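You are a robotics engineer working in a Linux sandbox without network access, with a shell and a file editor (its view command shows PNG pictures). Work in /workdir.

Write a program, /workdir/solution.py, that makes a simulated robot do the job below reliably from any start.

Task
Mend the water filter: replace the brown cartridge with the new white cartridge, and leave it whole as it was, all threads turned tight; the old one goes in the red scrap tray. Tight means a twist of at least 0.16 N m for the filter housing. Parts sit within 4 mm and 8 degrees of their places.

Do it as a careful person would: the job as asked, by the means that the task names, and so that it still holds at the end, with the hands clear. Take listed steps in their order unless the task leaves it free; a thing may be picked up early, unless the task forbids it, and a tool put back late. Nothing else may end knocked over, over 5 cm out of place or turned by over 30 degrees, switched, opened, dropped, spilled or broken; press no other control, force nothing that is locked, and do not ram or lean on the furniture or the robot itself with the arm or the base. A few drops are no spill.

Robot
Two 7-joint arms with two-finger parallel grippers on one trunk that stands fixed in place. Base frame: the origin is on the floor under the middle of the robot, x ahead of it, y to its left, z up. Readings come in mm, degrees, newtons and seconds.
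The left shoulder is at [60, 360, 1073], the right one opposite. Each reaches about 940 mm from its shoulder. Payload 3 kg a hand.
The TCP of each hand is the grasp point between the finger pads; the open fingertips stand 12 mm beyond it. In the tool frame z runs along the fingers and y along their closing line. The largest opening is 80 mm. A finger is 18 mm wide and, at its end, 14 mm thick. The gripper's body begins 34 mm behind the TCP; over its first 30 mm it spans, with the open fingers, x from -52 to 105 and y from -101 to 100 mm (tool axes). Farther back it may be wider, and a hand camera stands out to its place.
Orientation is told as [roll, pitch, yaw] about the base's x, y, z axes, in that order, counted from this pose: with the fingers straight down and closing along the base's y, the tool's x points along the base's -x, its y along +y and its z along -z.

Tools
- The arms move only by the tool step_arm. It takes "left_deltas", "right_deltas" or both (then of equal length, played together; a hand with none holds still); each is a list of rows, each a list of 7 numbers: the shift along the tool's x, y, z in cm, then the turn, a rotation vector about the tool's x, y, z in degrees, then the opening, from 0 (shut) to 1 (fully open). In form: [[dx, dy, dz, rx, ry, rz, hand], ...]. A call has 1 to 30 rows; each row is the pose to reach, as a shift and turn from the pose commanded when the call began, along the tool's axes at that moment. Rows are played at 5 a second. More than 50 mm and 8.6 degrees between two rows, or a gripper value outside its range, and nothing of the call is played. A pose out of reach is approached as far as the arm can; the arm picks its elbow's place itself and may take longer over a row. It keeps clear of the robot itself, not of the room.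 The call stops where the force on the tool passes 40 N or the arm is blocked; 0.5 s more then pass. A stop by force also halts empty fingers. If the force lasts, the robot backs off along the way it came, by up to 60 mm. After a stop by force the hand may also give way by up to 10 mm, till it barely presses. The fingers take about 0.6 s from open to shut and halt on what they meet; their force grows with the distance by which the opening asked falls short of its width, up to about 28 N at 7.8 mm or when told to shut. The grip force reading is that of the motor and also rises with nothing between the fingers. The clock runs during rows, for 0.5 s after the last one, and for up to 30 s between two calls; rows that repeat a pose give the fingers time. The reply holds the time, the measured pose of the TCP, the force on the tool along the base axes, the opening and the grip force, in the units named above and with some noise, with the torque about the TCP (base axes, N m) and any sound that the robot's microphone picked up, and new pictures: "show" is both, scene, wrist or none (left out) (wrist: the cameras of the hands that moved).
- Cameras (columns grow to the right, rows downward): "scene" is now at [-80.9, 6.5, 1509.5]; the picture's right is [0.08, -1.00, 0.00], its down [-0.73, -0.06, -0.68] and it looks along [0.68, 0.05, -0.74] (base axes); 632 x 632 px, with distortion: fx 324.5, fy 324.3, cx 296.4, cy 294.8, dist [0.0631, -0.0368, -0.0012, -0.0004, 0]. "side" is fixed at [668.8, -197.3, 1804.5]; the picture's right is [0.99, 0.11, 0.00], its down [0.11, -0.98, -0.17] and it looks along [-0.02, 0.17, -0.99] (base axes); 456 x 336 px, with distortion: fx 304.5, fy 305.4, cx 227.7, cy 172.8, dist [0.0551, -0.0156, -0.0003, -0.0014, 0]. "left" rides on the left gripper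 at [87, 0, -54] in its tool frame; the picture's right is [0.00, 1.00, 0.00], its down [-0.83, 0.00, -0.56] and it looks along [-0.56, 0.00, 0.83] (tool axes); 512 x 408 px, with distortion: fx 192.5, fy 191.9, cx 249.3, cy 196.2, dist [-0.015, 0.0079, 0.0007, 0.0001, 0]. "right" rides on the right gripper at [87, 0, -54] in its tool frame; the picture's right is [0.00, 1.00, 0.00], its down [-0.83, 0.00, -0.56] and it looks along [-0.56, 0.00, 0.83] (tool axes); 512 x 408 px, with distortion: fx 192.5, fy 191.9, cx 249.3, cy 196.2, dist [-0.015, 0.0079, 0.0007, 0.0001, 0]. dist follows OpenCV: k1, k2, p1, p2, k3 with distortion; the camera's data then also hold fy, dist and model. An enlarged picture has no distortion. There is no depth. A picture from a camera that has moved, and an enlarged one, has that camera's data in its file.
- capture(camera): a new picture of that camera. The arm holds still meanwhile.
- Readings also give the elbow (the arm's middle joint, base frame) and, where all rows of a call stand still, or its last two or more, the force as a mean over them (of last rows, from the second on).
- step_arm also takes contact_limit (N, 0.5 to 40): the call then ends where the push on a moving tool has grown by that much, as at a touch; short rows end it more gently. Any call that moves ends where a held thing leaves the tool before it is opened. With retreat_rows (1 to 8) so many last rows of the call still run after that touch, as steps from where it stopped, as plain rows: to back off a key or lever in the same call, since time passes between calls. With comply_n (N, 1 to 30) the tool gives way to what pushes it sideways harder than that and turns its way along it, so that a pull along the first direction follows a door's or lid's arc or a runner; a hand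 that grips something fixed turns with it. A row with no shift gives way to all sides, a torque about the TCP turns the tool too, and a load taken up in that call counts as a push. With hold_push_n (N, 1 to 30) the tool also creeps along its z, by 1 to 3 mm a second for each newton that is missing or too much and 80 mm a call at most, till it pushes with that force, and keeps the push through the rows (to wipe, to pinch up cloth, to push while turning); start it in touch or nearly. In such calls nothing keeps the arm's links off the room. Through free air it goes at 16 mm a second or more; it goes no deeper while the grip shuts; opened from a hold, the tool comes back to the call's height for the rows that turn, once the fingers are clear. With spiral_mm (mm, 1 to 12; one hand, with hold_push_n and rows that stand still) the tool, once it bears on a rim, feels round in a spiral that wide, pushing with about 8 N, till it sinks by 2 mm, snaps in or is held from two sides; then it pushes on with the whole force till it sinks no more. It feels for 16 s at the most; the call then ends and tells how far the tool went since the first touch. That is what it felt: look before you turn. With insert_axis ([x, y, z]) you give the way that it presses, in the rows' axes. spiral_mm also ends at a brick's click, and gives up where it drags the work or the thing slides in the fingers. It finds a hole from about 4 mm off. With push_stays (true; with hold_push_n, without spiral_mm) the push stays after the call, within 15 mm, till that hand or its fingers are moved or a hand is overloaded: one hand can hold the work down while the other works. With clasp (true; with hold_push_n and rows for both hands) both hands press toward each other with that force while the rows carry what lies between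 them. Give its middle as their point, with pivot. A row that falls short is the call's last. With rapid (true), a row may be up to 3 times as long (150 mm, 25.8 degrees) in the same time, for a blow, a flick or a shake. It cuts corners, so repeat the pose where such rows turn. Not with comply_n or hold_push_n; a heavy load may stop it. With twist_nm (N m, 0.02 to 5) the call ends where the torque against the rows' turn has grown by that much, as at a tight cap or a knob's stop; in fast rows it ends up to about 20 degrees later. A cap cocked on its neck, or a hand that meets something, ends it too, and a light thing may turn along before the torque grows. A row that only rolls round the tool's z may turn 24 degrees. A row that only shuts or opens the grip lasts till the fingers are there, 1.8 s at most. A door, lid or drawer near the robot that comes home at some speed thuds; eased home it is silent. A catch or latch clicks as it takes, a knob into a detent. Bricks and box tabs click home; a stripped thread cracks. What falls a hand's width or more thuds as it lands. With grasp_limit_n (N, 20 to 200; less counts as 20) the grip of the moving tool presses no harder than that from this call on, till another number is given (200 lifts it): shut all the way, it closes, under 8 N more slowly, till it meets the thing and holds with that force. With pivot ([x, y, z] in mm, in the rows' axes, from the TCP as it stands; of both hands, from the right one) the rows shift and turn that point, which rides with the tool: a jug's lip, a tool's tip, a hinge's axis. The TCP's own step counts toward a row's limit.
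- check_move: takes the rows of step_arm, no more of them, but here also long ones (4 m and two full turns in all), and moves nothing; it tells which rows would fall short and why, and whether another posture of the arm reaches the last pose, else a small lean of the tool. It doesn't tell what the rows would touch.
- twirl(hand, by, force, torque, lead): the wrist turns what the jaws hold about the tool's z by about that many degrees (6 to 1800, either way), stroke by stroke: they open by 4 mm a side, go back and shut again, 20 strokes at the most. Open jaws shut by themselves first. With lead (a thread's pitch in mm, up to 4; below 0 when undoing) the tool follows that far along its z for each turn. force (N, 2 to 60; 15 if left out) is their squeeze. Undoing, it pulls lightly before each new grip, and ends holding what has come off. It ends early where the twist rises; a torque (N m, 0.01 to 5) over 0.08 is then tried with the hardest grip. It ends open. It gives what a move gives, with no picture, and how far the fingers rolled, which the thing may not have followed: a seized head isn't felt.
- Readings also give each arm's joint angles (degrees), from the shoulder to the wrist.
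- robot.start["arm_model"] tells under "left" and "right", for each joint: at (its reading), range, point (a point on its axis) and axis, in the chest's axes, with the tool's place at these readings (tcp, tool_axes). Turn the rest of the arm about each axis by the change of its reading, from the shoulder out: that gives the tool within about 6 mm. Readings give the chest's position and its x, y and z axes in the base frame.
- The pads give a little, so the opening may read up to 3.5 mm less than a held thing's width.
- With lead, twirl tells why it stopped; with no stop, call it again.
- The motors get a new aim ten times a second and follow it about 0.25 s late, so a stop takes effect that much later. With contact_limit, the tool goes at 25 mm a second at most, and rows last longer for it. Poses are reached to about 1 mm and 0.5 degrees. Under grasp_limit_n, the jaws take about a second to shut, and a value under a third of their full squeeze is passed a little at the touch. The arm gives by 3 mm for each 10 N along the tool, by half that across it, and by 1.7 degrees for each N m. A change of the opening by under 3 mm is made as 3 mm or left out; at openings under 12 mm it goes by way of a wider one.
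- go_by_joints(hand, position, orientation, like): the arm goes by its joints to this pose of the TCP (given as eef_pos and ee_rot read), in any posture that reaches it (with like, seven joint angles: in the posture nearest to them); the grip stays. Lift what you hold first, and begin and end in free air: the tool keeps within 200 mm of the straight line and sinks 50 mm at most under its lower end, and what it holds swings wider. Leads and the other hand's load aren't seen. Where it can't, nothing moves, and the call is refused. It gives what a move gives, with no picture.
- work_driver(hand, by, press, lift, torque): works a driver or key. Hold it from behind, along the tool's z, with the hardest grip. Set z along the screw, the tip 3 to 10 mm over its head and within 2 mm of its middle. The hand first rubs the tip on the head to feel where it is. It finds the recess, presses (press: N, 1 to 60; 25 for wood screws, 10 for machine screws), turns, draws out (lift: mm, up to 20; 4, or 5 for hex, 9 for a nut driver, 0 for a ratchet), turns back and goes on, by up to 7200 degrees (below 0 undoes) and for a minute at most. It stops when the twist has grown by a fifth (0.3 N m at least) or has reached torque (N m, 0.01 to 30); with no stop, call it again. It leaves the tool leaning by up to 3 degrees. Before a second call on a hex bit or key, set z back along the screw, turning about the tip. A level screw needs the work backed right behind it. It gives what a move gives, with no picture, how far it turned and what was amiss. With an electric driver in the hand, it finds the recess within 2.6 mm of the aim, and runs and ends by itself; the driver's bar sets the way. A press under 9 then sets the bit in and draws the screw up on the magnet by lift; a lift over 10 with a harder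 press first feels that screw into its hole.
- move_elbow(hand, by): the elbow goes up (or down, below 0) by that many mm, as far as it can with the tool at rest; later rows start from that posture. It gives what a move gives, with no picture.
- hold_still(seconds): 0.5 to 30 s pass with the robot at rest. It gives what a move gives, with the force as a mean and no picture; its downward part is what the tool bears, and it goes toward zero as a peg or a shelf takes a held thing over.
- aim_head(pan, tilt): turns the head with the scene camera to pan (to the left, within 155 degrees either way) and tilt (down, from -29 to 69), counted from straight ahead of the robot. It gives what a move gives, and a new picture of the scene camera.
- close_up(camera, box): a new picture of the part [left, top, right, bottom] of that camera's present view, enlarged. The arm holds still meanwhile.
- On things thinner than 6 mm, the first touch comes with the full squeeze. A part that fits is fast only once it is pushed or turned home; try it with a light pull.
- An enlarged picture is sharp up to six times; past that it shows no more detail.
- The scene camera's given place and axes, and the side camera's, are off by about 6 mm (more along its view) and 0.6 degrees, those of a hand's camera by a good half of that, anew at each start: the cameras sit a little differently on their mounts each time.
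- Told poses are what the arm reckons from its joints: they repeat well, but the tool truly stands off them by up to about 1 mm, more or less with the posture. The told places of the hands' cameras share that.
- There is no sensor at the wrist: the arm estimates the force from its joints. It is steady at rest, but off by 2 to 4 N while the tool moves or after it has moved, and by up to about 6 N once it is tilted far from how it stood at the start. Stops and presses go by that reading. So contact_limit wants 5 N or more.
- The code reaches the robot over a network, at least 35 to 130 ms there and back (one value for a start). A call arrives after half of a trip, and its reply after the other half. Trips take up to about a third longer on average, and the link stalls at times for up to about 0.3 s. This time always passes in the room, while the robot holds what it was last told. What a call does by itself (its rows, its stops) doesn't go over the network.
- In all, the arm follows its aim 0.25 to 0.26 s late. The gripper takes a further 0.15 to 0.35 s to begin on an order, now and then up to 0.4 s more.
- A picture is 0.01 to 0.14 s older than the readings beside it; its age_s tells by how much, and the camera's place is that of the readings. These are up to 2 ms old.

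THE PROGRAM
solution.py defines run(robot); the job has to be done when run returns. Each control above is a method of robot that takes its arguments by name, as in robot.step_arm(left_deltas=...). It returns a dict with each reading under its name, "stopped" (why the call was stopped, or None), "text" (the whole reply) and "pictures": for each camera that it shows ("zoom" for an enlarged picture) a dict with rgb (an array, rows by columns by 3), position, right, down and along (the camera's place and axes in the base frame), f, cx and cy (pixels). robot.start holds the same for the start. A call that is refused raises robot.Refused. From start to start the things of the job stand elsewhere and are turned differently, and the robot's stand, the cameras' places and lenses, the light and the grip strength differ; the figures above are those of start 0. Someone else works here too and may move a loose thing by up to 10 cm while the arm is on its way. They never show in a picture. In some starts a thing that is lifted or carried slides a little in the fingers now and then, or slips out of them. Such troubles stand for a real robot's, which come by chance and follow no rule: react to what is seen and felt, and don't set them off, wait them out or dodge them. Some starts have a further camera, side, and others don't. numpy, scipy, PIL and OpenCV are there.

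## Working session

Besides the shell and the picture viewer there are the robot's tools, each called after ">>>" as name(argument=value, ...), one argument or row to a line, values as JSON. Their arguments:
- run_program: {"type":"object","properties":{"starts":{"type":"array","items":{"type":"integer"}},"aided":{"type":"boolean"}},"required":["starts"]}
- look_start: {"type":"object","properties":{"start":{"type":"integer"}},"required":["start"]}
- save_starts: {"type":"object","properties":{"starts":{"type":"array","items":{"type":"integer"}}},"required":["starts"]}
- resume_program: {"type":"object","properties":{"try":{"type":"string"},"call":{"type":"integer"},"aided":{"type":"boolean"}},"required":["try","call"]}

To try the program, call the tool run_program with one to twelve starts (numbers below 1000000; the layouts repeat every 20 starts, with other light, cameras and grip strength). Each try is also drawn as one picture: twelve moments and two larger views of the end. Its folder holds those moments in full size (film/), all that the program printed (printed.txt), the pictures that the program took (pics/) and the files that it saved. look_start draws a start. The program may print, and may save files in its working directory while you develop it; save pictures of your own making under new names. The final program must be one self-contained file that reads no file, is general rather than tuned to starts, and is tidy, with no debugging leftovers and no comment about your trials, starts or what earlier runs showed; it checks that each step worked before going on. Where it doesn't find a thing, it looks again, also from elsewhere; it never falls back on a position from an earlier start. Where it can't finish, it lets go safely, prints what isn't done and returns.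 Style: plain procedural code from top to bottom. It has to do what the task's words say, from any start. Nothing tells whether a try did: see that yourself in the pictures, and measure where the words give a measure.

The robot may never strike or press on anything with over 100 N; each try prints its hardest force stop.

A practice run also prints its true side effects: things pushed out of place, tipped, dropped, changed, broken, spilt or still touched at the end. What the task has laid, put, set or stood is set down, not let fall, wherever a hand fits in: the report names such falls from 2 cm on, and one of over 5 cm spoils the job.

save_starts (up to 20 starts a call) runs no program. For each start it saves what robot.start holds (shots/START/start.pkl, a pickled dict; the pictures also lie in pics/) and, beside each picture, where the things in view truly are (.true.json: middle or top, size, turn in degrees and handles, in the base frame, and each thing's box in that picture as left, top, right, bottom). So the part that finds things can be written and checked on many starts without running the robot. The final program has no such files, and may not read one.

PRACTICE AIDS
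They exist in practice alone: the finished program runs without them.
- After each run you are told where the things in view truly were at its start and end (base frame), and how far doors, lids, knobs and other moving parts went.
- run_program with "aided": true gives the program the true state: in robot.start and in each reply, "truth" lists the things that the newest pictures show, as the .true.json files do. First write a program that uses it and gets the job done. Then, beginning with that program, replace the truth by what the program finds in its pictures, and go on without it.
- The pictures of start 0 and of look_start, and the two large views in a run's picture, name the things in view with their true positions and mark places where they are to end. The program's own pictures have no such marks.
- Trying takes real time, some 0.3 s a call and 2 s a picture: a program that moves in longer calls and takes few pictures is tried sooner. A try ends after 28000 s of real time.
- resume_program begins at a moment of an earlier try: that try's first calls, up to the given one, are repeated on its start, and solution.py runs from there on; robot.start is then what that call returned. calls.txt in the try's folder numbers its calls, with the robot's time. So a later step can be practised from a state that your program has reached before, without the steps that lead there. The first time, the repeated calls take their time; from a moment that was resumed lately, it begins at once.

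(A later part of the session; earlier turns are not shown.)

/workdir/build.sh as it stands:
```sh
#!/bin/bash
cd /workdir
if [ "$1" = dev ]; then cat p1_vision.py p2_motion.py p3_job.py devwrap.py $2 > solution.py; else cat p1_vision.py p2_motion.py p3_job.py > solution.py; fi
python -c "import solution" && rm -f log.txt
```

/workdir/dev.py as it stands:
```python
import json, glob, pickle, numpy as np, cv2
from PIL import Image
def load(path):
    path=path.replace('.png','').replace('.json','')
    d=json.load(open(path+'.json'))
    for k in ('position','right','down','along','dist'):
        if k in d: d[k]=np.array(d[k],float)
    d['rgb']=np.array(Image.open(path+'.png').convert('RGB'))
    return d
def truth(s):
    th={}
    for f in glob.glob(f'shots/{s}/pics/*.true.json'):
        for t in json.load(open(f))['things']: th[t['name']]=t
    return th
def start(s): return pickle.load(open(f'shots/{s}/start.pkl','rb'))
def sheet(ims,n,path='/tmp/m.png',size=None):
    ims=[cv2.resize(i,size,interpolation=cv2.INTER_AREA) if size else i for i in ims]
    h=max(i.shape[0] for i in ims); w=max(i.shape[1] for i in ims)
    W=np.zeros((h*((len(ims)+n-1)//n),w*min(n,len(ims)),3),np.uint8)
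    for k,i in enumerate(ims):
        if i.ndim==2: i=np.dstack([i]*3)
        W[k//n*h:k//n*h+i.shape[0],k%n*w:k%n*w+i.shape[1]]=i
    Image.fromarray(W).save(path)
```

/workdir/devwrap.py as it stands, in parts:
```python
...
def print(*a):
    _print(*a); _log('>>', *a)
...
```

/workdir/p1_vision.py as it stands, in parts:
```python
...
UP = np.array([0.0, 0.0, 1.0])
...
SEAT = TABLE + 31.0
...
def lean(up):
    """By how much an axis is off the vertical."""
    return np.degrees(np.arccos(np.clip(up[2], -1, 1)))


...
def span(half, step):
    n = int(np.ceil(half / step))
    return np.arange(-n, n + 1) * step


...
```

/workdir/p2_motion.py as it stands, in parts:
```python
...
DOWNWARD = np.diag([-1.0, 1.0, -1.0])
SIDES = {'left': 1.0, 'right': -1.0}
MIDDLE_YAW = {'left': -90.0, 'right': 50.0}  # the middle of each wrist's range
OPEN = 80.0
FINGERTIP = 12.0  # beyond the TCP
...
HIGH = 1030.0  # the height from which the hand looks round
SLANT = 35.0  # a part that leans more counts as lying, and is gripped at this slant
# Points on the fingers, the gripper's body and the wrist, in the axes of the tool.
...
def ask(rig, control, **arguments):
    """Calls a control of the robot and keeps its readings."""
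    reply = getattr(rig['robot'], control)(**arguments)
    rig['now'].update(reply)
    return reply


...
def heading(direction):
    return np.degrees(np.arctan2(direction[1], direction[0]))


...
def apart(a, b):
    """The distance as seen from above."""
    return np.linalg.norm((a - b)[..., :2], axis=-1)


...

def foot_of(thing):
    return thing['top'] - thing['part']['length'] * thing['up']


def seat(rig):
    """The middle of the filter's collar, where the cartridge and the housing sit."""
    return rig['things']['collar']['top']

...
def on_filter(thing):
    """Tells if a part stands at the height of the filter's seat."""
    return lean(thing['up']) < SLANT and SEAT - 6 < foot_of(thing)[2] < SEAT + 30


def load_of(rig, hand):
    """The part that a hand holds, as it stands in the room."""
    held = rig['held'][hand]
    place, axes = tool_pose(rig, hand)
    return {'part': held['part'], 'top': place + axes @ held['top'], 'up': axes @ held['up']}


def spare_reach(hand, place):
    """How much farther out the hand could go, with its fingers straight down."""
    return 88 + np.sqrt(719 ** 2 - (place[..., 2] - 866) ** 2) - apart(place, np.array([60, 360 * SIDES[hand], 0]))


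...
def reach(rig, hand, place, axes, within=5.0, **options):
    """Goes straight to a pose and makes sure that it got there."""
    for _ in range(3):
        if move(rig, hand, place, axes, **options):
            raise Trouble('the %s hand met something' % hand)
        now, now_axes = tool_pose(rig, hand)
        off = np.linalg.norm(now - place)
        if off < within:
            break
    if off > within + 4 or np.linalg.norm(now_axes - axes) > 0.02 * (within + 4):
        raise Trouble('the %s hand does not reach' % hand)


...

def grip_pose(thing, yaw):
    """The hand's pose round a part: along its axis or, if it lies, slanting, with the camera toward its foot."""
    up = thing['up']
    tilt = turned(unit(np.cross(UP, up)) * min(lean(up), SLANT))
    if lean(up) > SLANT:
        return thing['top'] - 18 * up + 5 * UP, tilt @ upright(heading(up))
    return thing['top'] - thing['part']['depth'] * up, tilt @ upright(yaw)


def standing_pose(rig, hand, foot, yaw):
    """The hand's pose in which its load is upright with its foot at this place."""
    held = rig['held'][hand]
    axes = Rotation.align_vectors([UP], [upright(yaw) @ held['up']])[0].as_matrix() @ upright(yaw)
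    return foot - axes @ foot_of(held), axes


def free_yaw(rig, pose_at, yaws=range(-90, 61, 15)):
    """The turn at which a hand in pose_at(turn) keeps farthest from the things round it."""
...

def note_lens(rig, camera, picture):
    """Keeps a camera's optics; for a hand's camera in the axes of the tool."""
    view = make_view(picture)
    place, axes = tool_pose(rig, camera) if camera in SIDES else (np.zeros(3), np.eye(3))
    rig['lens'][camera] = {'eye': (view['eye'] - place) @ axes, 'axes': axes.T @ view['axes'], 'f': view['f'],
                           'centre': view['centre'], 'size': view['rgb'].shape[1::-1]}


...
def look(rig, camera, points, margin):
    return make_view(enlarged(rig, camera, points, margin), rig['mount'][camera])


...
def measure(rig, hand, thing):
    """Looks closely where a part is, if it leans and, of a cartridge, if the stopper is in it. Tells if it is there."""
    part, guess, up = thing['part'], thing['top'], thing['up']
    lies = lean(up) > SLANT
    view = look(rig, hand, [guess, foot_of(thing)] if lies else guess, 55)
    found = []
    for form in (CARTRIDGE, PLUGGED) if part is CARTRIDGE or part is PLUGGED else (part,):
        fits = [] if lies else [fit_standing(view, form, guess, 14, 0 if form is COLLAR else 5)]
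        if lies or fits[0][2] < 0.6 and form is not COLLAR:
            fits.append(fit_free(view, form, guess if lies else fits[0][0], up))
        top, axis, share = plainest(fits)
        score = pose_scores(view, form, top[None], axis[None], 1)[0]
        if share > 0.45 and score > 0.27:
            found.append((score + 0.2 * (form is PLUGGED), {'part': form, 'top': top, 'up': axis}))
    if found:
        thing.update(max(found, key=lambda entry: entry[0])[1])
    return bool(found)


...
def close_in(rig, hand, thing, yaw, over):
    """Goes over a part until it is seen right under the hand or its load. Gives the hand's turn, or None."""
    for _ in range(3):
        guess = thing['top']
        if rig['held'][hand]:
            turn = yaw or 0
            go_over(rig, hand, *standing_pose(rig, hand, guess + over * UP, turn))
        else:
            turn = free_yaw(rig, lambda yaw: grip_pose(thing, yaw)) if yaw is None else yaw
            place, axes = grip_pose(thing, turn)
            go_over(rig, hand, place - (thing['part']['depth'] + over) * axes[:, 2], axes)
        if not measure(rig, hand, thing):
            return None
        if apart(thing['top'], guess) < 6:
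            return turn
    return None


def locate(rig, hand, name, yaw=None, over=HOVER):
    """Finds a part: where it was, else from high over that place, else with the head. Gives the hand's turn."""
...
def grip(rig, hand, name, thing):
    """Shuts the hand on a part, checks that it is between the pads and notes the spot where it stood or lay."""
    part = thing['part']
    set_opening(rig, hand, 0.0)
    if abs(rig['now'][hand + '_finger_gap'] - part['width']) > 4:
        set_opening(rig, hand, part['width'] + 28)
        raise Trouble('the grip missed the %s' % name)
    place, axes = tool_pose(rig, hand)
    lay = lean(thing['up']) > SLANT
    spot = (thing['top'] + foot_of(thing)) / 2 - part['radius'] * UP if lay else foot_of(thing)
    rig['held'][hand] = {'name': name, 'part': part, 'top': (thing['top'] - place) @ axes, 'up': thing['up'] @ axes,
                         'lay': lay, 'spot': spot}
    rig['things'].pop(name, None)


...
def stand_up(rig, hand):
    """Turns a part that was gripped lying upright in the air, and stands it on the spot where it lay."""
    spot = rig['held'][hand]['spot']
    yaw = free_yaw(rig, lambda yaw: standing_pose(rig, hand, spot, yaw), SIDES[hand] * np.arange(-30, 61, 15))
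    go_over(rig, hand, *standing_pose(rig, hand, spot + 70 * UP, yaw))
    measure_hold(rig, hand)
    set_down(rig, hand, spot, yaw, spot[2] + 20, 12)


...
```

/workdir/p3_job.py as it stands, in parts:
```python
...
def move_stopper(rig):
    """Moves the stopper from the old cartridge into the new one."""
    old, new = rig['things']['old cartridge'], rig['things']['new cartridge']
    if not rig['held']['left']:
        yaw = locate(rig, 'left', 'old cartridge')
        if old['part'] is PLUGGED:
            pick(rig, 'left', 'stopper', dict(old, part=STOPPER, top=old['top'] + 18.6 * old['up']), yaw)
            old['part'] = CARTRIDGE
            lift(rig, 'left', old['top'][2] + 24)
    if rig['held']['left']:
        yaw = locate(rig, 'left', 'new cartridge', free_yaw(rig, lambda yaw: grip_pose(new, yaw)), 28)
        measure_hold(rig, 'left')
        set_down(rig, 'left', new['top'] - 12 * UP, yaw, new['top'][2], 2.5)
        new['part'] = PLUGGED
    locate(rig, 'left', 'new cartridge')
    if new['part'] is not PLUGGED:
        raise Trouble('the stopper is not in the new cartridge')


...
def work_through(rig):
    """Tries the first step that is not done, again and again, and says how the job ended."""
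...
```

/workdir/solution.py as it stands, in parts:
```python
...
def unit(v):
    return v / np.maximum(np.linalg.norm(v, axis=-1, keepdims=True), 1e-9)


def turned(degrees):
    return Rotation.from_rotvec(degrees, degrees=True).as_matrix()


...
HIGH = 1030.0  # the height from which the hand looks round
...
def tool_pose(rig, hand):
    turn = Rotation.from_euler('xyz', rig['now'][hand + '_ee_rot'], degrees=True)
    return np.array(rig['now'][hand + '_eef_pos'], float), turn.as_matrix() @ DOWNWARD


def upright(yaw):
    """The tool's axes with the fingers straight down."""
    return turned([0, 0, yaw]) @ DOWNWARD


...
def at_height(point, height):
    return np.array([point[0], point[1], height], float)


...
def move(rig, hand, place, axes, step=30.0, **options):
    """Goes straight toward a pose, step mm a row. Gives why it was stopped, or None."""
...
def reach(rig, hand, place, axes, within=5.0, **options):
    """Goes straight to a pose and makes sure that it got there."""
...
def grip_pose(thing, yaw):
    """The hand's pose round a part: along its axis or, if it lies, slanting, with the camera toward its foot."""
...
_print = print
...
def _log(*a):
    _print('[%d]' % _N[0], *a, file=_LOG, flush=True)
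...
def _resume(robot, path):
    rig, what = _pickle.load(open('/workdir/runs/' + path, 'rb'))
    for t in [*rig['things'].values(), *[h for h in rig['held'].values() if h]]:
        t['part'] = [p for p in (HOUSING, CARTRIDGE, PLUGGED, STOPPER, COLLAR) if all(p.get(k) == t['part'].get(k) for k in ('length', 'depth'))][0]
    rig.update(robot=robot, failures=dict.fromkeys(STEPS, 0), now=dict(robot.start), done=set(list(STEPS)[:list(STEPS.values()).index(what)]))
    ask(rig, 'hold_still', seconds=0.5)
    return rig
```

>>> run_program(
  starts=[0,5,7,8,14,12,1,6,9,34,37,645611],
  aided=true,
)

```text
start 0: the program ran to its end; ended at 361 s after 262 calls; force stops 0; side effects: none; picture: runs/037_start0/film.png
truly, at the start (base frame, mm): water filter base middle [635.0, -18.0, 815.0], turned -76.0 degrees; white cartridge middle [686.0, 276.0, 811.0], turned -65.0 degrees; cartridge stopper middle [616.0, 23.0, 899.0], turned -76.0 degrees; filter housing middle [616.0, 23.0, 852.0], turned -76.0 degrees; brown cartridge middle [616.0, 23.0, 838.0], turned -76.0 degrees; filter scrap top [674.0, -308.0, 754.0], turned -71.0 degrees; teal tray middle [686.0, 276.0, 756.0], turned -65.0 degrees; red scrap tray middle [674.0, -308.0, 767.0], turned -71.0 degrees
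truly, at the end (base frame, mm): water filter base middle [635.0, -17.0, 815.0], turned -76.0 degrees; white cartridge middle [616.0, 23.0, 838.0], turned -65.0 degrees; cartridge stopper middle [616.0, 24.0, 899.0], turned -60.0 degrees; filter housing middle [616.0, 24.0, 852.0], turned 20.0 degrees; brown cartridge middle [672.0, -310.0, 811.0], turned -46.0 degrees; filter scrap top [674.0, -308.0, 754.0], turned -71.0 degrees; red scrap tray middle [674.0, -308.0, 767.0], turned -71.0 degrees; teal tray middle [686.0, 276.0, 756.0], turned -65.0 degrees
The housing is tight, at a twist of about 0.67 N m.
The filter is mended.

start 5: the program ran to its end; ended at 357 s after 268 calls; force stops 0; side effects: none; picture: runs/037_start5/film.png
truly, at the start (base frame, mm): water filter base middle [669.0, 41.0, 815.0], turned -107.0 degrees; white cartridge middle [683.0, 320.0, 811.0], turned -104.0 degrees; cartridge stopper middle [674.0, 86.0, 899.0], turned -107.0 degrees; filter housing middle [674.0, 86.0, 852.0], turned -107.0 degrees; brown cartridge middle [674.0, 86.0, 838.0], turned -107.0 degrees; filter scrap top [680.0, -213.0, 754.0], turned -99.0 degrees; teal tray middle [683.0, 320.0, 756.0], turned -104.0 degrees; red scrap tray middle [680.0, -213.0, 767.0], turned -99.0 degrees
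truly, at the end (base frame, mm): water filter base middle [668.0, 41.0, 815.0], turned -109.0 degrees; white cartridge middle [674.0, 85.0, 838.0], turned -91.0 degrees; cartridge stopper middle [674.0, 85.0, 899.0], turned -123.0 degrees; filter housing middle [674.0, 86.0, 852.0], turned -14.0 degrees; brown cartridge middle [678.0, -213.0, 811.0], turned -121.0 degrees; filter scrap top [680.0, -213.0, 754.0], turned -99.0 degrees; red scrap tray middle [680.0, -213.0, 767.0], turned -99.0 degrees; teal tray middle [683.0, 320.0, 756.0], turned -104.0 degrees
The housing is tight, at a twist of about 0.79 N m.
The filter is mended.

start 7: the program ran to its end; ended at 348 s after 254 calls; force stops 0; side effects: none; picture: runs/037_start7/film.png
truly, at the start (base frame, mm): water filter base middle [633.0, 103.0, 815.0], turned -74.0 degrees; white cartridge middle [635.0, 354.0, 811.0], turned -74.0 degrees; cartridge stopper middle [612.0, 144.0, 899.0], turned -74.0 degrees; filter housing middle [612.0, 144.0, 852.0], turned -74.0 degrees; brown cartridge middle [612.0, 144.0, 838.0], turned -74.0 degrees; filter scrap top [610.0, -193.0, 754.0], turned -76.0 degrees; water filter leaflet middle [897.0, -104.0, 883.0], turned -81.0 degrees; teal tray middle [635.0, 354.0, 756.0], turned -74.0 degrees; red scrap tray middle [610.0, -193.0, 767.0], turned -76.0 degrees
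truly, at the end (base frame, mm): water filter base middle [633.0, 104.0, 815.0], turned -76.0 degrees; white cartridge middle [615.0, 145.0, 838.0], turned -75.0 degrees; cartridge stopper middle [615.0, 144.0, 899.0], turned -62.0 degrees; filter housing middle [615.0, 145.0, 852.0], turned 20.0 degrees; brown cartridge middle [610.0, -194.0, 811.0], turned -44.0 degrees; filter scrap top [610.0, -192.0, 754.0], turned -76.0 degrees; red scrap tray middle [610.0, -192.0, 767.0], turned -76.0 degrees; teal tray middle [635.0, 354.0, 756.0], turned -74.0 degrees
The housing is tight, at a twist of about 0.65 N m.
The filter is mended.

start 8: the program ran to its end; ended at 340 s after 263 calls; force stops 0; side effects: none; picture: runs/037_start8/film.png
truly, at the start (base frame, mm): water filter base middle [609.0, 3.0, 815.0], turned -119.0 degrees; white cartridge middle [650.0, 301.0, 811.0], turned -104.0 degrees; cartridge stopper middle [623.0, 46.0, 899.0], turned -119.0 degrees; filter housing middle [623.0, 46.0, 852.0], turned -119.0 degrees; brown cartridge middle [623.0, 46.0, 838.0], turned -119.0 degrees; filter scrap top [591.0, -228.0, 754.0], turned -85.0 degrees; red scrap tray middle [591.0, -228.0, 767.0], turned -85.0 degrees; water filter leaflet middle [904.0, -143.0, 883.0], turned -85.0 degrees; teal tray middle [650.0, 301.0, 756.0], turned -104.0 degrees
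truly, at the end (base frame, mm): water filter base middle [607.0, 5.0, 815.0], turned -122.0 degrees; white cartridge middle [623.0, 48.0, 838.0], turned -107.0 degrees; cartridge stopper middle [623.0, 47.0, 899.0], turned -122.0 degrees; filter housing middle [623.0, 47.0, 852.0], turned -27.0 degrees; brown cartridge middle [589.0, -229.0, 811.0], turned -120.0 degrees; filter scrap top [591.0, -229.0, 754.0], turned -85.0 degrees; teal tray middle [650.0, 301.0, 756.0], turned -104.0 degrees; red scrap tray middle [591.0, -229.0, 767.0], turned -85.0 degrees
The housing is tight, at a twist of about 0.93 N m.
The filter is mended.

start 14: the program ran to its end; ended at 364 s after 270 calls; force stops 0; side effects: none; picture: runs/037_start14/film.png
truly, at the start (base frame, mm): water filter base middle [731.0, 12.0, 815.0], turned -78.0 degrees; white cartridge middle [757.0, 330.0, 811.0], turned -87.0 degrees; cartridge stopper middle [713.0, 54.0, 899.0], turned -78.0 degrees; filter housing middle [713.0, 54.0, 852.0], turned -78.0 degrees; brown cartridge middle [713.0, 54.0, 838.0], turned -78.0 degrees; filter scrap top [705.0, -242.0, 754.0], turned -69.0 degrees; red scrap tray middle [705.0, -242.0, 767.0], turned -69.0 degrees; teal tray middle [757.0, 330.0, 756.0], turned -87.0 degrees
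truly, at the end (base frame, mm): water filter base middle [730.0, 11.0, 815.0], turned -81.0 degrees; white cartridge middle [715.0, 55.0, 838.0], turned -90.0 degrees; cartridge stopper middle [715.0, 55.0, 899.0], turned -51.0 degrees; filter housing middle [715.0, 54.0, 852.0], turned 20.0 degrees; brown cartridge middle [704.0, -243.0, 811.0], turned -49.0 degrees; filter scrap top [705.0, -242.0, 754.0], turned -69.0 degrees; red scrap tray middle [705.0, -242.0, 767.0], turned -69.0 degrees; teal tray middle [757.0, 330.0, 756.0], turned -87.0 degrees
The housing is tight, at a twist of about 0.72 N m.
The filter is mended.

start 12: the program ran to its end; ended at 347 s after 263 calls; force stops 0; side effects: none; picture: runs/037_start12/film.png
truly, at the start (base frame, mm): water filter base middle [564.0, 12.0, 815.0], turned -100.0 degrees; white cartridge middle [618.0, 296.0, 811.0], turned -122.0 degrees; cartridge stopper middle [563.0, 57.0, 899.0], turned -100.0 degrees; filter housing middle [563.0, 57.0, 852.0], turned -100.0 degrees; brown cartridge middle [563.0, 57.0, 838.0], turned -100.0 degrees; filter scrap top [563.0, -234.0, 754.0], turned -74.0 degrees; water filter leaflet middle [788.0, -171.0, 883.0], turned -86.0 degrees; teal tray middle [618.0, 296.0, 756.0], turned -122.0 degrees; red scrap tray middle [563.0, -234.0, 767.0], turned -74.0 degrees
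truly, at the end (base frame, mm): water filter base middle [564.0, 12.0, 815.0], turned -100.0 degrees; white cartridge middle [564.0, 57.0, 838.0], turned -121.0 degrees; cartridge stopper middle [564.0, 57.0, 899.0], turned -128.0 degrees; filter housing middle [564.0, 57.0, 852.0], turned -3.0 degrees; brown cartridge middle [562.0, -234.0, 811.0], turned -114.0 degrees; filter scrap top [563.0, -234.0, 754.0], turned -74.0 degrees; red scrap tray middle [563.0, -234.0, 767.0], turned -74.0 degrees; teal tray middle [618.0, 296.0, 756.0], turned -122.0 degrees; water filter leaflet middle [788.0, -171.0, 883.0], turned -86.0 degrees
The housing is tight, at a twist of about 0.49 N m.
The filter is mended.

start 1: the program ran to its end; ended at 316 s after 214 calls; force stops 0; side effects: none; picture: runs/037_start1/film.png
truly, at the start (base frame, mm): water filter base middle [734.0, -31.0, 815.0], turned -98.0 degrees; white cartridge middle [754.0, 229.0, 811.0], turned -80.0 degrees; cartridge stopper middle [732.0, 15.0, 899.0], turned -98.0 degrees; filter housing middle [732.0, 15.0, 852.0], turned -98.0 degrees; brown cartridge middle [732.0, 15.0, 838.0], turned -98.0 degrees; filter scrap top [724.0, -345.0, 754.0], turned -106.0 degrees; red scrap tray middle [724.0, -345.0, 767.0], turned -106.0 degrees; water filter leaflet middle [949.0, -281.0, 883.0], turned -91.0 degrees; teal tray middle [754.0, 229.0, 756.0], turned -80.0 degrees
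truly, at the end (base frame, mm): water filter base middle [734.0, -30.0, 815.0], turned -98.0 degrees; white cartridge middle [732.0, 15.0, 838.0], turned -61.0 degrees; cartridge stopper middle [732.0, 14.0, 899.0], turned -124.0 degrees; filter housing middle [606.0, 230.0, 780.0], turned 8.0 degrees; brown cartridge middle [725.0, -345.0, 811.0], turned -127.0 degrees; filter scrap top [724.0, -345.0, 754.0], turned -106.0 degrees; teal tray middle [754.0, 229.0, 756.0], turned -80.0 degrees; red scrap tray middle [724.0, -345.0, 767.0], turned -106.0 degrees
Could not set the new cartridge on the filter: the new cartridge slipped out.
Could not put the housing back: the housing slipped out.
Could not put the housing back: the left hand met something.
Could not put the housing back: the left hand met something.
Could not put the housing back: the left hand met something.
Could not put the housing back: the left hand met something.
Could not put the housing back: the left hand met something.
Could not take the hands clear: the left hand met something.
Not done: put the housing back; screw the housing tight; take the hands clear.

start 6: the program ran to its end; ended at 353 s after 265 calls; force stops 0; side effects: none; picture: runs/037_start6/film.png
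truly, at the start (base frame, mm): water filter base middle [578.0, 17.0, 815.0], turned -73.0 degrees; white cartridge middle [613.0, 339.0, 811.0], turned -105.0 degrees; cartridge stopper middle [557.0, 57.0, 899.0], turned -73.0 degrees; filter housing middle [557.0, 57.0, 852.0], turned -73.0 degrees; brown cartridge middle [557.0, 57.0, 838.0], turned -73.0 degrees; filter scrap top [607.0, -232.0, 754.0], turned -77.0 degrees; red scrap tray middle [607.0, -232.0, 767.0], turned -77.0 degrees; water filter leaflet middle [822.0, -159.0, 883.0], turned -87.0 degrees
truly, at the end (base frame, mm): water filter base middle [580.0, 18.0, 815.0], turned -74.0 degrees; white cartridge middle [560.0, 59.0, 838.0], turned -107.0 degrees; cartridge stopper middle [560.0, 58.0, 899.0], turned -58.0 degrees; filter housing middle [559.0, 58.0, 852.0], turned 19.0 degrees; brown cartridge middle [607.0, -233.0, 811.0], turned -58.0 degrees; filter scrap top [608.0, -232.0, 754.0], turned -77.0 degrees; teal tray middle [613.0, 339.0, 756.0], turned -105.0 degrees; red scrap tray middle [608.0, -232.0, 767.0], turned -77.0 degrees; water filter leaflet middle [822.0, -159.0, 883.0], turned -87.0 degrees
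The housing is tight, at a twist of about 0.73 N m.
The filter is mended.

start 9: the program ran to its end; ended at 351 s after 259 calls; force stops 0; side effects: none; picture: runs/037_start9/film.png
truly, at the start (base frame, mm): water filter base middle [669.0, 36.0, 815.0], turned -50.0 degrees; white cartridge middle [655.0, 330.0, 811.0], turned -102.0 degrees; cartridge stopper middle [633.0, 65.0, 899.0], turned -50.0 degrees; filter housing middle [633.0, 65.0, 852.0], turned -50.0 degrees; brown cartridge middle [633.0, 65.0, 838.0], turned -50.0 degrees; filter scrap top [667.0, -205.0, 754.0], turned -92.0 degrees; teal tray middle [655.0, 330.0, 756.0], turned -102.0 degrees; red scrap tray middle [667.0, -205.0, 767.0], turned -92.0 degrees
truly, at the end (base frame, mm): water filter base middle [668.0, 37.0, 815.0], turned -50.0 degrees; white cartridge middle [634.0, 65.0, 838.0], turned -102.0 degrees; cartridge stopper middle [634.0, 65.0, 899.0], turned -49.0 degrees; filter housing middle [633.0, 65.0, 852.0], turned 44.0 degrees; brown cartridge middle [667.0, -204.0, 811.0], turned -50.0 degrees; filter scrap top [668.0, -205.0, 754.0], turned -92.0 degrees; teal tray middle [655.0, 330.0, 756.0], turned -102.0 degrees; red scrap tray middle [668.0, -205.0, 767.0], turned -92.0 degrees
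The housing is tight, at a twist of about 0.76 N m.
The filter is mended.

start 34: the program ran to its end; ended at 346 s after 266 calls; force stops 0; side effects: none; picture: runs/037_start34/film.png
truly, at the start (base frame, mm): water filter base middle [731.0, 12.0, 815.0], turned -78.0 degrees; white cartridge middle [757.0, 330.0, 811.0], turned -87.0 degrees; cartridge stopper middle [713.0, 54.0, 899.0], turned -78.0 degrees; filter housing middle [713.0, 54.0, 852.0], turned -78.0 degrees; brown cartridge middle [713.0, 54.0, 838.0], turned -78.0 degrees; filter scrap top [705.0, -242.0, 754.0], turned -69.0 degrees; red scrap tray middle [705.0, -242.0, 767.0], turned -69.0 degrees
truly, at the end (base frame, mm): water filter base middle [730.0, 12.0, 815.0], turned -82.0 degrees; white cartridge middle [716.0, 54.0, 838.0], turned -106.0 degrees; cartridge stopper middle [716.0, 54.0, 899.0], turned -52.0 degrees; filter housing middle [716.0, 55.0, 852.0], turned 17.0 degrees; brown cartridge middle [702.0, -243.0, 811.0], turned -48.0 degrees; filter scrap top [705.0, -242.0, 754.0], turned -69.0 degrees; red scrap tray middle [705.0, -242.0, 767.0], turned -69.0 degrees; teal tray middle [757.0, 330.0, 756.0], turned -87.0 degrees
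The housing is tight, at a twist of about 0.84 N m.
The filter is mended.

start 37: the program ran to its end; ended at 377 s after 277 calls; force stops 0; side effects: none; picture: runs/037_start37/film.png
truly, at the start (base frame, mm): water filter base middle [724.0, 2.0, 815.0], turned -107.0 degrees; white cartridge middle [720.0, 287.0, 811.0], turned -127.0 degrees; cartridge stopper middle [729.0, 47.0, 899.0], turned -107.0 degrees; filter housing middle [729.0, 47.0, 852.0], turned -107.0 degrees; brown cartridge middle [729.0, 47.0, 838.0], turned -107.0 degrees; filter scrap top [690.0, -279.0, 754.0], turned -107.0 degrees; red scrap tray middle [690.0, -279.0, 767.0], turned -107.0 degrees; teal tray middle [720.0, 287.0, 756.0], turned -127.0 degrees
truly, at the end (base frame, mm): water filter base middle [720.0, 4.0, 815.0], turned -110.0 degrees; white cartridge middle [727.0, 48.0, 838.0], turned -96.0 degrees; cartridge stopper middle [727.0, 48.0, 899.0], turned -119.0 degrees; filter housing middle [727.0, 48.0, 852.0], turned -16.0 degrees; brown cartridge middle [688.0, -279.0, 811.0], turned -121.0 degrees; filter scrap top [691.0, -279.0, 754.0], turned -107.0 degrees; red scrap tray middle [691.0, -279.0, 767.0], turned -107.0 degrees; teal tray middle [720.0, 287.0, 756.0], turned -127.0 degrees
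Could not set the new cartridge on the filter: the new cartridge slipped out.
The housing is tight, at a twist of about 0.56 N m.
The filter is mended.

start 645611: the program ran to its end; ended at 368 s after 281 calls; force stops 0; side effects: none; picture: runs/037_start645611/film.png
truly, at the start (base frame, mm): water filter base middle [704.0, -35.0, 815.0], turned -113.0 degrees; white cartridge middle [713.0, 206.0, 811.0], turned -90.0 degrees; cartridge stopper middle [714.0, 10.0, 899.0], turned -113.0 degrees; filter housing middle [714.0, 10.0, 852.0], turned -113.0 degrees; brown cartridge middle [714.0, 10.0, 838.0], turned -113.0 degrees; filter scrap top [702.0, -302.0, 754.0], turned -79.0 degrees; teal tray middle [713.0, 206.0, 756.0], turned -90.0 degrees
truly, at the end (base frame, mm): water filter base middle [704.0, -34.0, 815.0], turned -115.0 degrees; white cartridge middle [716.0, 9.0, 838.0], turned -92.0 degrees; cartridge stopper middle [716.0, 9.0, 899.0], turned -129.0 degrees; filter housing middle [715.0, 10.0, 852.0], turned -31.0 degrees; brown cartridge middle [700.0, -304.0, 811.0], turned -114.0 degrees; filter scrap top [702.0, -302.0, 754.0], turned -79.0 degrees; red scrap tray middle [702.0, -302.0, 767.0], turned -79.0 degrees; teal tray middle [713.0, 206.0, 756.0], turned -90.0 degrees
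The housing is tight, at a twist of about 0.70 N m.
The filter is mended.
```

```bash
cd /workdir; awk '/put the housing back/{f=1} f' runs/037_start1/log.txt | cut -c1-220 | head -90; tail -40 runs/037_start1/calls.txt; ls runs/037_start1/pics | tail -20 | tr '\n' ' '
```

```text
[177] == put the housing back 250.5 wall 381
[180]   stand HOUSING [622.3 107.9 890.6] d [ 0.1  0.1 -0. ] share 0.84 score 0.48 err [0.3 0.9]
[180]   measure True HOUSING [622.3 107.9 890.6] lean 0 err [0.3 0.9]
[187]   grip housing 263.9 55.6 [621.4, 108.0, 866.6] [1.0, 1.0, -0.5]
[188]   let go housing 265.6 foot [622.6 108.1 810.9] [3.2, -0.3, 0.6] LOST
[191]   MOVED 269.1 filter housing [622. 107. 820.] [606. 230. 780.] tilt 92 yaw 8.0
[192]   LOST state [('white car', [732.0, 15.0, 838.0], 0), ('cartridge', [732.0, 14.0, 899.0], 0), ('filter ho', [606.0, 230.0, 780.0], 92), ('brown car', [725.0, -345.0, 811.0], 0)]
[192] >> Could not put the housing back: the housing slipped out.
[192]   elbow 288.2 359.8 [ 22.  21.   2. 112.  -1.  47.  25.]
[192] == put the housing back 269.1 wall 401
[195]   anyhow HOUSING [595.2 298.2 780.6] [-0.1  1.  -0. ] 0.67
[197]   stop 278.9 stopped in row 4 (left hand): the arm was blocked; the commanded pose is now the
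[197] >> Could not put the housing back: the left hand met something.
[197]   elbow 412.9 359.8 [-44.  26.  73. 113. -33.  57. -65.]
[197] == put the housing back 278.9 wall 410
[199]   anyhow HOUSING [595.2 298.2 780.6] [-0.1  1.  -0. ] 0.68
[201]   stop 288.0 stopped in row 3 (left hand): the arm was blocked; the commanded pose is now the
[201] >> Could not put the housing back: the left hand met something.
[201]   elbow 412.8 359.8 [-42.  27.  72. 112. -33.  59. -62.]
[201] == put the housing back 288.0 wall 419
[203]   anyhow HOUSING [595.2 298.2 780.6] [-0.1  1.  -0. ] 0.66
[205]   stop 297.0 stopped in row 3 (left hand): the arm was blocked; the commanded pose is now the
[205] >> Could not put the housing back: the left hand met something.
[205]   elbow 413.9 359.8 [-42.  27.  72. 112. -33.  59. -60.]
[205] == put the housing back 297.0 wall 427
[207]   anyhow HOUSING [595.2 298.2 780.6] [-0.1  1.  -0. ] 0.66
[209]   stop 306.0 stopped in row 3 (left hand): the arm was blocked; the commanded pose is now the
[209] >> Could not put the housing back: the left hand met something.
[209]   elbow 414.0 359.8 [-42.  28.  72. 111. -34.  60. -60.]
[209] == put the housing back 306.0 wall 435
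[211]   anyhow HOUSING [595.2 298.2 780.6] [-0.1  1.  -0. ] 0.68
[213]   stop 314.8 stopped in row 3 (left hand): the arm was blocked; the commanded pose is now the
[213] >> Could not put the housing back: the left hand met something.
[213]   elbow 415.1 359.8 [-40.  29.  72. 110. -34.  62. -56.]
[213] == take the hands clear 314.8 wall 443
[214]   stop 315.7 stopped in row 2 (left hand): the arm was blocked; the commanded pose is now the
[214] >> Could not take the hands clear: the left hand met something.
[214]   elbow 414.0 359.8 [-41.  29.  72. 110. -33.  62. -55.]
[214] >> Not done: put the housing back; screw the housing tight; take the hands clear.
175 249.7 s step_arm
176 250.5 s step_arm
177 250.6 s close_up
178 252.5 s step_arm
179 253.3 s step_arm
180 253.4 s close_up
181 255.0 s step_arm
182 256.8 s step_arm
183 257.6 s step_arm
184 258.4 s step_arm
185 261.1 s step_arm
186 261.9 s step_arm
187 263.9 s step_arm
188 265.6 s step_arm
189 267.0 s step_arm
190 269.1 s hold_still
191 269.3 s capture
192 269.4 s capture
193 270.7 s step_arm
194 271.7 s step_arm
195 271.9 s close_up
196 275.6 s step_arm
197 278.9 s step_arm
198 282.4 s step_arm
199 282.5 s close_up
200 286.3 s step_arm
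201 288.0 s step_arm
202 291.5 s step_arm
203 291.7 s close_up
204 295.4 s step_arm
205 297.0 s step_arm
206 300.5 s step_arm
207 300.6 s close_up
208 304.3 s step_arm
209 306.0 s step_arm
210 309.4 s step_arm
211 309.5 s close_up
212 313.3 s step_arm
213 314.8 s step_arm
214 315.7 s step_arm
199_zoom.json 199_zoom.png 208_zoom.json 208_zoom.png 211_zoom.json 211_zoom.png 223_left.json 223_left.png 224_scene.json 224_scene.png 227_zoom.json 227_zoom.png 231_zoom.json 231_zoom.png 236_zoom.json 236_zoom.png 240_zoom.json 240_zoom.png 245_zoom.json 245_zoom.png 
```

View /workdir/runs/037_start1/film.png

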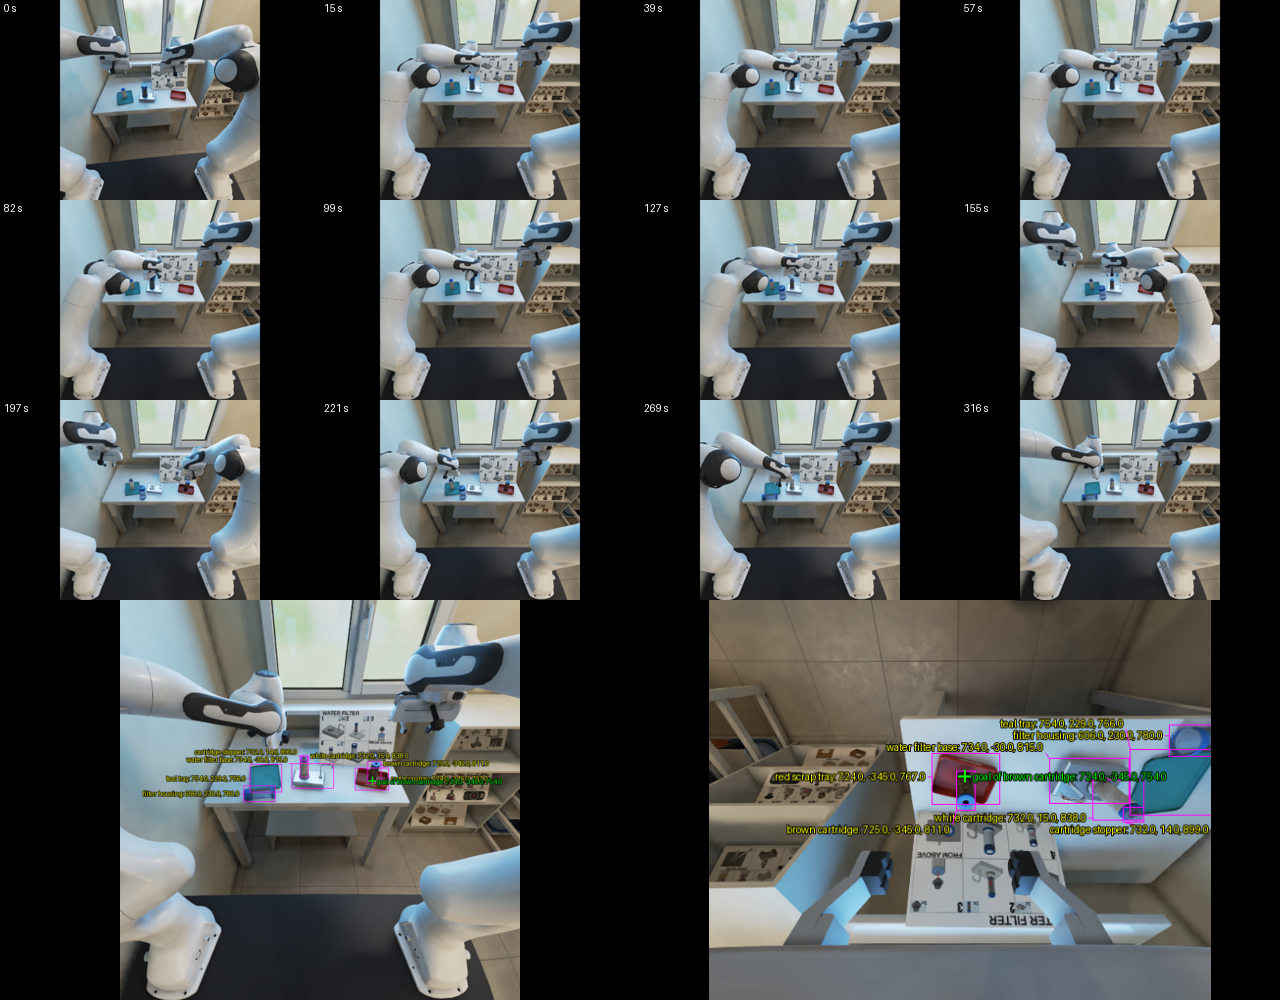

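```bash
cd /workdir && python - <<'EOF'
from dev import *
s=start(1)
for h in ('left','right'):
    m=s['arm_model'][h]
    print(h, {k:v for k,v in m.items() if k!='joints'} if isinstance(m,dict) else '')
    for j in (m['joints'] if isinstance(m,dict) and 'joints' in m else m): print('  ',j)
    print(s[h+'_joint angles'], s[h+'_ee_rot'], s[h+'_eef_pos'])
EOF
grep -h "LOST state" runs/0{16,19,2*,3*}_*/log.txt 2>/dev/null | wc -l; grep -l "housing slipped" runs/*/printed.txt | while read f; do echo $f: $(grep "housing slipped" $f | cut -c11-35 | tr '\n' '|') $(tail -1 $f | cut -c1-30); done
```

```text
left {'at': [11.95, 0.31, 5.45, 107.74, -0.06, 71.93, 17.4], 'range': [[-164.0, 164.0], [-99.0, 99.0], [-164.0, 164.0], [6.0, 174.0], [-164.0, 164.0], [-33.0, 179.0], [-209.0, 119.0]], 'point': [[60.0, 360.0, 0.0], [60.0, 360.0, 0.0], [61.7, 359.6, 316.0], [140.4, 335.0, 315.6], [513.2, 218.2, 275.0], [513.2, 218.2, 275.0], [597.2, 191.9, 168.1]], 'axis': [[0.0, 0.0, -1.0], [0.2071, 0.9783, 0.0], [-0.0052, 0.0011, -1.0], [0.299, 0.9543, -0.0005], [-0.9073, 0.2844, 0.3098], [0.2993, 0.9542, 0.0005], [-0.0005, -0.0003, 1.0]], 'slides': [False, False, False, False, False, False, False], 'tcp': [597.2, 191.9, 68.1], 'tool_axes': [[-1.0, 0.0001, -0.0005], [0.0001, 1.0, 0.0003], [0.0005, 0.0003, -1.0]]}
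   at
   range
   point
   axis
   slides
   tcp
   tool_axes
[12.0, 0.3, 5.4, 107.7, -0.1, 71.9, 17.4] [0.0, 0.0, 0.0] [597.3, 192.0, 1141.1]
right {'at': [9.12, 9.96, 4.67, 106.08, -0.88, 64.01, 14.04], 'range': [[-164.0, 164.0], [-99.0, 99.0], [-164.0, 164.0], [6.0, 174.0], [-164.0, 164.0], [-33.0, 179.0], [-209.0, 119.0]], 'point': [[60.0, -360.0, 0.0], [60.0, -360.0, 0.0], [114.0, -351.3, 311.2], [192.9, -331.9, 297.0], [563.0, -240.1, 202.8], [563.0, -240.1, 202.8], [648.3, -218.6, 95.8]], 'axis': [[0.0, 0.0, 1.0], [-0.1586, 0.9873, 0.0], [0.1708, 0.0274, 0.9849], [-0.2372, 0.9714, 0.0141], [0.8716, 0.2192, -0.4384], [-0.2438, 0.9698, 0.0003], [-0.0002, 0.0002, -1.0]], 'slides': [False, False, False, False, False, False, False], 'tcp': [648.3, -218.6, -4.2], 'tool_axes': [[-1.0, -0.0012, 0.0002], [-0.0012, 1.0, 0.0002], [-0.0002, 0.0002, -1.0]]}
   at
   range
   point
   axis
   slides
   tcp
   tool_axes
[9.1, 10.0, 4.7, 106.1, -0.9, 64.0, 14.0] [0.0, 0.0, 0.1] [648.2, -218.5, 1068.9]
26
runs/014_start1/printed.txt: take the housing off: the| The filter is mended.
runs/027_start2042/printed.txt: take the housing off: the| The filter is mended.
runs/028_start404051/printed.txt: take the housing off: the| The filter is mended.
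runs/031_start7/printed.txt: take the housing off: the| The filter is mended.
runs/034_start600123/printed.txt: put the housing back: the| Not done: put the housing back
runs/034_start612345/printed.txt: take the housing off: the| The filter is mended.
runs/034_start701221/printed.txt: take the housing off: the| The filter is mended.
runs/037_start1/printed.txt: put the housing back: the| Not done: put the housing back
```

```bash
cd /workdir && cat > x_probe.py <<'EOF'

def run(robot):
    rig = _resume(robot, '037_start1/rig_192.pkl')
    def show(t): _print(t, rig['now']['left_eef_pos'], rig['now']['left_ee_rot'], rig['now']['left_joint angles'], 'elbow', rig['now']['left_elbow'], rig['now']['left_contact_force'])
    show('start')
    h = rig['things']['housing']; h.update(top=np.array([595.2, 298.2, 780.6]), up=unit(np.array([-0.1, 1, 0])))
    p, a = tool_pose(rig, 'left')
    reach(rig, 'left', p, upright(-90)); show('-90')
    place, axes = grip_pose(h, 0); place = at_height(place - 74 * axes[:, 2], HIGH)
    p, a = tool_pose(rig, 'left')
    way = np.append((place - p) @ a, Rotation.from_matrix(a.T @ axes).as_rotvec(degrees=True)); _print(way)
    for i in range(1, 6):
        w = way * i / 22
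        s = move(rig, 'left', p + a @ w[:3], a @ turned(w[3:]), contact_limit=15); show((i, s))
        if s: break
EOF
./build.sh dev x_probe.py; ls runs/037_start1/*.pkl
```

```text
runs/037_start1/rig_000.pkl
runs/037_start1/rig_011.pkl
runs/037_start1/rig_082.pkl
runs/037_start1/rig_105.pkl
runs/037_start1/rig_139.pkl
runs/037_start1/rig_152.pkl
runs/037_start1/rig_177.pkl
runs/037_start1/rig_192.pkl
runs/037_start1/rig_197.pkl
runs/037_start1/rig_201.pkl
runs/037_start1/rig_205.pkl
runs/037_start1/rig_209.pkl
runs/037_start1/rig_213.pkl
```

>>> resume_program(
  try="037_start1",
  call=195,
  aided=true,
)

```text
start 1: the program ran to its end; ended at 281 s after 7 calls; force stops 0; side effects: none; picture: runs/038_start1/film.png
truly, at the start (base frame, mm): water filter base middle [734.0, -31.0, 815.0], turned -98.0 degrees; white cartridge middle [754.0, 229.0, 811.0], turned -80.0 degrees; cartridge stopper middle [732.0, 15.0, 899.0], turned -98.0 degrees; filter housing middle [732.0, 15.0, 852.0], turned -98.0 degrees; brown cartridge middle [732.0, 15.0, 838.0], turned -98.0 degrees; filter scrap top [724.0, -345.0, 754.0], turned -106.0 degrees; red scrap tray middle [724.0, -345.0, 767.0], turned -106.0 degrees; water filter leaflet middle [949.0, -281.0, 883.0], turned -91.0 degrees; teal tray middle [754.0, 229.0, 756.0], turned -80.0 degrees
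truly, at the end (base frame, mm): water filter base middle [734.0, -30.0, 815.0], turned -98.0 degrees; white cartridge middle [732.0, 15.0, 838.0], turned -61.0 degrees; cartridge stopper middle [732.0, 14.0, 899.0], turned -124.0 degrees; filter housing middle [606.0, 230.0, 780.0], turned 8.0 degrees; brown cartridge middle [725.0, -345.0, 811.0], turned -127.0 degrees; filter scrap top [724.0, -345.0, 754.0], turned -106.0 degrees; teal tray middle [754.0, 229.0, 756.0], turned -80.0 degrees; red scrap tray middle [724.0, -345.0, 767.0], turned -106.0 degrees
start [622.3, 107.9, 1029.8] [0.0, 0.0, -0.1] [21.7, 13.8, 2.7, 106.7, -0.7, 59.6, 24.6] elbow [203.0, 299.0, 1359.9] [2.3, -0.1, -0.8]
-90 [622.7, 108.5, 1029.7] [0.0, 0.2, -89.9] [13.4, 14.1, 11.6, 106.5, -3.5, 59.7, -63.5] elbow [207.0, 308.0, 1360.0] [1.2, 0.7, 0.2]
[214.1 -29.6   0.4 -52.8   2.6 166.5]
(1, None) [621.8, 117.6, 1030.0] [2.4, 0.4, -97.1] [12.3, 12.2, 12.0, 109.7, -4.3, 56.3, -70.8] elbow [199.0, 312.0, 1365.1] [-0.1, -0.7, -0.7]
(2, None) [620.1, 128.1, 1029.8] [5.0, 0.9, -105.4] [11.1, 9.9, 12.3, 113.5, -4.7, 52.0, -79.6] elbow [188.1, 316.9, 1370.0] [0.0, 0.2, -1.0]
(3, None) [618.0, 138.0, 1030.1] [6.4, 2.1, -112.4] [10.0, 8.3, 12.5, 116.2, -5.1, 49.4, -87.1] elbow [180.0, 320.9, 1374.0] [2.5, -0.2, -1.2]
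(4, None) [617.3, 147.2, 1029.5] [9.2, 2.9, -119.8] [8.7, 6.4, 12.7, 119.7, -4.1, 44.6, -96.1] elbow [171.0, 325.0, 1378.0] [-1.0, 0.9, -0.2]
(5, None) [616.0, 157.1, 1029.5] [10.7, 4.4, -127.4] [7.6, 4.9, 12.8, 122.4, -3.2, 41.4, -105.4] elbow [164.0, 327.9, 1381.2] [1.2, -0.8, -2.1]
```

```bash
cd /workdir && cp p2_motion.py p2_v3a.py && cp p3_job.py p3_v3a.py && python - <<'EOF'
p=open('p2_motion.py').read()
def rep(a,b):
    global p
    assert p.count(a)==1,(p.count(a),a)
    p=p.replace(a,b)
rep("SIDES = {'left': 1.0, 'right': -1.0}\n","SIDES = {'left': 1.0, 'right': -1.0}\nSHOULDERS = {hand: np.array([60, 360 * side, 1073]) for hand, side in SIDES.items()}\n")
rep("apart(place, np.array([60, 360 * SIDES[hand], 0]))","apart(place, SHOULDERS[hand])")
rep("SLANT = 35.0  # a part that leans more counts as lying, and is gripped at this slant","SLANT = 35.0  # a part that leans more counts as lying; also the most that the hand slants to grip one")
rep('''def foot_of(thing):
    return thing['top'] - thing['part']['length'] * thing['up']
''','''def foot_of(thing):
    return thing['top'] - thing['part']['length'] * thing['up']


def lies(thing):
    return lean(thing['up']) > SLANT
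''')
rep("    return lean(thing['up']) < SLANT and SEAT - 6","    return not lies(thing) and SEAT - 6")
rep('''    """Goes straight to a pose and makes sure that it got there."""
    for _ in range(3):
        if move(rig, hand, place, axes, **options):
            raise Trouble''','''    """Goes straight to a pose and makes sure that it got there. If it meets something, it goes back."""
    start = tool_pose(rig, hand)
    for _ in range(3):
        if move(rig, hand, place, axes, **options):
            move(rig, hand, *start, step=15)
            ask(rig, 'move_elbow', hand=hand, by=100)
            raise Trouble''')
old=p[p.index('def grip_pose('):p.index('def standing_pose(')]
rep(old,'''def grip_pose(thing, yaw):
    """The hand's pose round a part: along its axis or, if it lies, across it and slanting toward its top.

    Of the two ways across, it takes the one nearer to yaw. With the camera on the top's side it can slant only a little.
    """
    up = thing['up']
    hinge = unit(np.cross(UP, up))
    if not lies(thing):
        return thing['top'] - thing['part']['depth'] * up, turned(lean(up) * hinge) @ upright(yaw)
    slant, across = (15, heading(-up)) if upright(yaw)[:, 0] @ up > 0 else (SLANT, heading(up))
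    return thing['top'] - 18 * up + 5 * UP, turned(slant * hinge) @ upright(across)


''')
rep('''def note_lens(''','''def grip_yaw(rig, hand, thing):
    """The turn in which to grip a part. Across a lying one, it keeps the wrist within its range and off the side."""
    if not lies(thing):
        return free_yaw(rig, lambda yaw: grip_pose(thing, yaw))
    easy = heading(thing['top'] - SHOULDERS[hand]) - 100 * SIDES[hand]
    return easy + (heading(thing['up']) - easy + 90) % 180 - 90


def note_lens(''')
rep('''    lies = lean(up) > SLANT
    view = look(rig, hand, [guess, foot_of(thing)] if lies else guess, 55)''','''    lying = lies(thing)
    view = look(rig, hand, [guess, foot_of(thing)] if lying else guess, 55)''')
rep("fits = [] if lies else [fit_standing","fits = [] if lying else [fit_standing")
rep("if lies or fits[0][2] < 0.6","if lying or fits[0][2] < 0.6")
rep("guess if lies else fits[0][0]","guess if lying else fits[0][0]")
rep("turn = free_yaw(rig, lambda yaw: grip_pose(thing, yaw)) if yaw is None else yaw","turn = grip_yaw(rig, hand, thing) if yaw is None or lies(thing) else yaw")
rep('''    lay = lean(thing['up']) > SLANT
    spot = (thing['top'] + foot_of(thing)) / 2 - part['radius'] * UP if lay else foot_of(thing)''','''    spot = (thing['top'] + foot_of(thing)) / 2 - part['radius'] * UP if lies(thing) else foot_of(thing)''')
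rep("'lay': lay, 'spot'","'lay': lies(thing), 'spot'")
rep('''    spot = rig['held'][hand]['spot']
    yaw = free_yaw(rig, lambda yaw: standing_pose(rig, hand, spot, yaw), SIDES[hand] * np.arange(-30, 61, 15))
''','''    held = rig['held'][hand]
    spot = held['spot']
    ahead = heading(spot - SHOULDERS[hand]) + (180 if held['up'][0] > 0 else 0)  # The wrist leans toward the shoulder.
    yaw = ahead + free_yaw(rig, lambda yaw: standing_pose(rig, hand, spot, ahead + yaw), span(30, 15))
''')
open('p2_motion.py','w').write(p)
j=open('p3_job.py').read()
a="locate(rig, 'left', 'new cartridge', free_yaw(rig, lambda yaw: grip_pose(new, yaw)), 28)"
assert a in j
j=j.replace(a,"locate(rig, 'left', 'new cartridge', grip_yaw(rig, 'left', new), 28)")
open('p3_job.py','w').write(j)
EOF
cat > x_probe.py <<'EOF'

_r0 = reach
def reach(rig, hand, *a, **k):
    try: _r0(rig, hand, *a, **k)
    finally: _log('    at', rig['now'][hand + '_eef_pos'], rig['now'][hand + '_ee_rot'], np.round(rig['now'][hand + '_joint angles']), 'elbow', rig['now'][hand + '_elbow'])
def run(robot):
    work_through(_resume(robot, '037_start1/rig_192.pkl'))
EOF
./build.sh dev x_probe.py; awk 'length>120' p1_vision.py p2_motion.py p3_job.py
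```

```text
    Of the two ways across, it takes the one nearer to yaw. With the camera on the top's side it can slant only a little.
```

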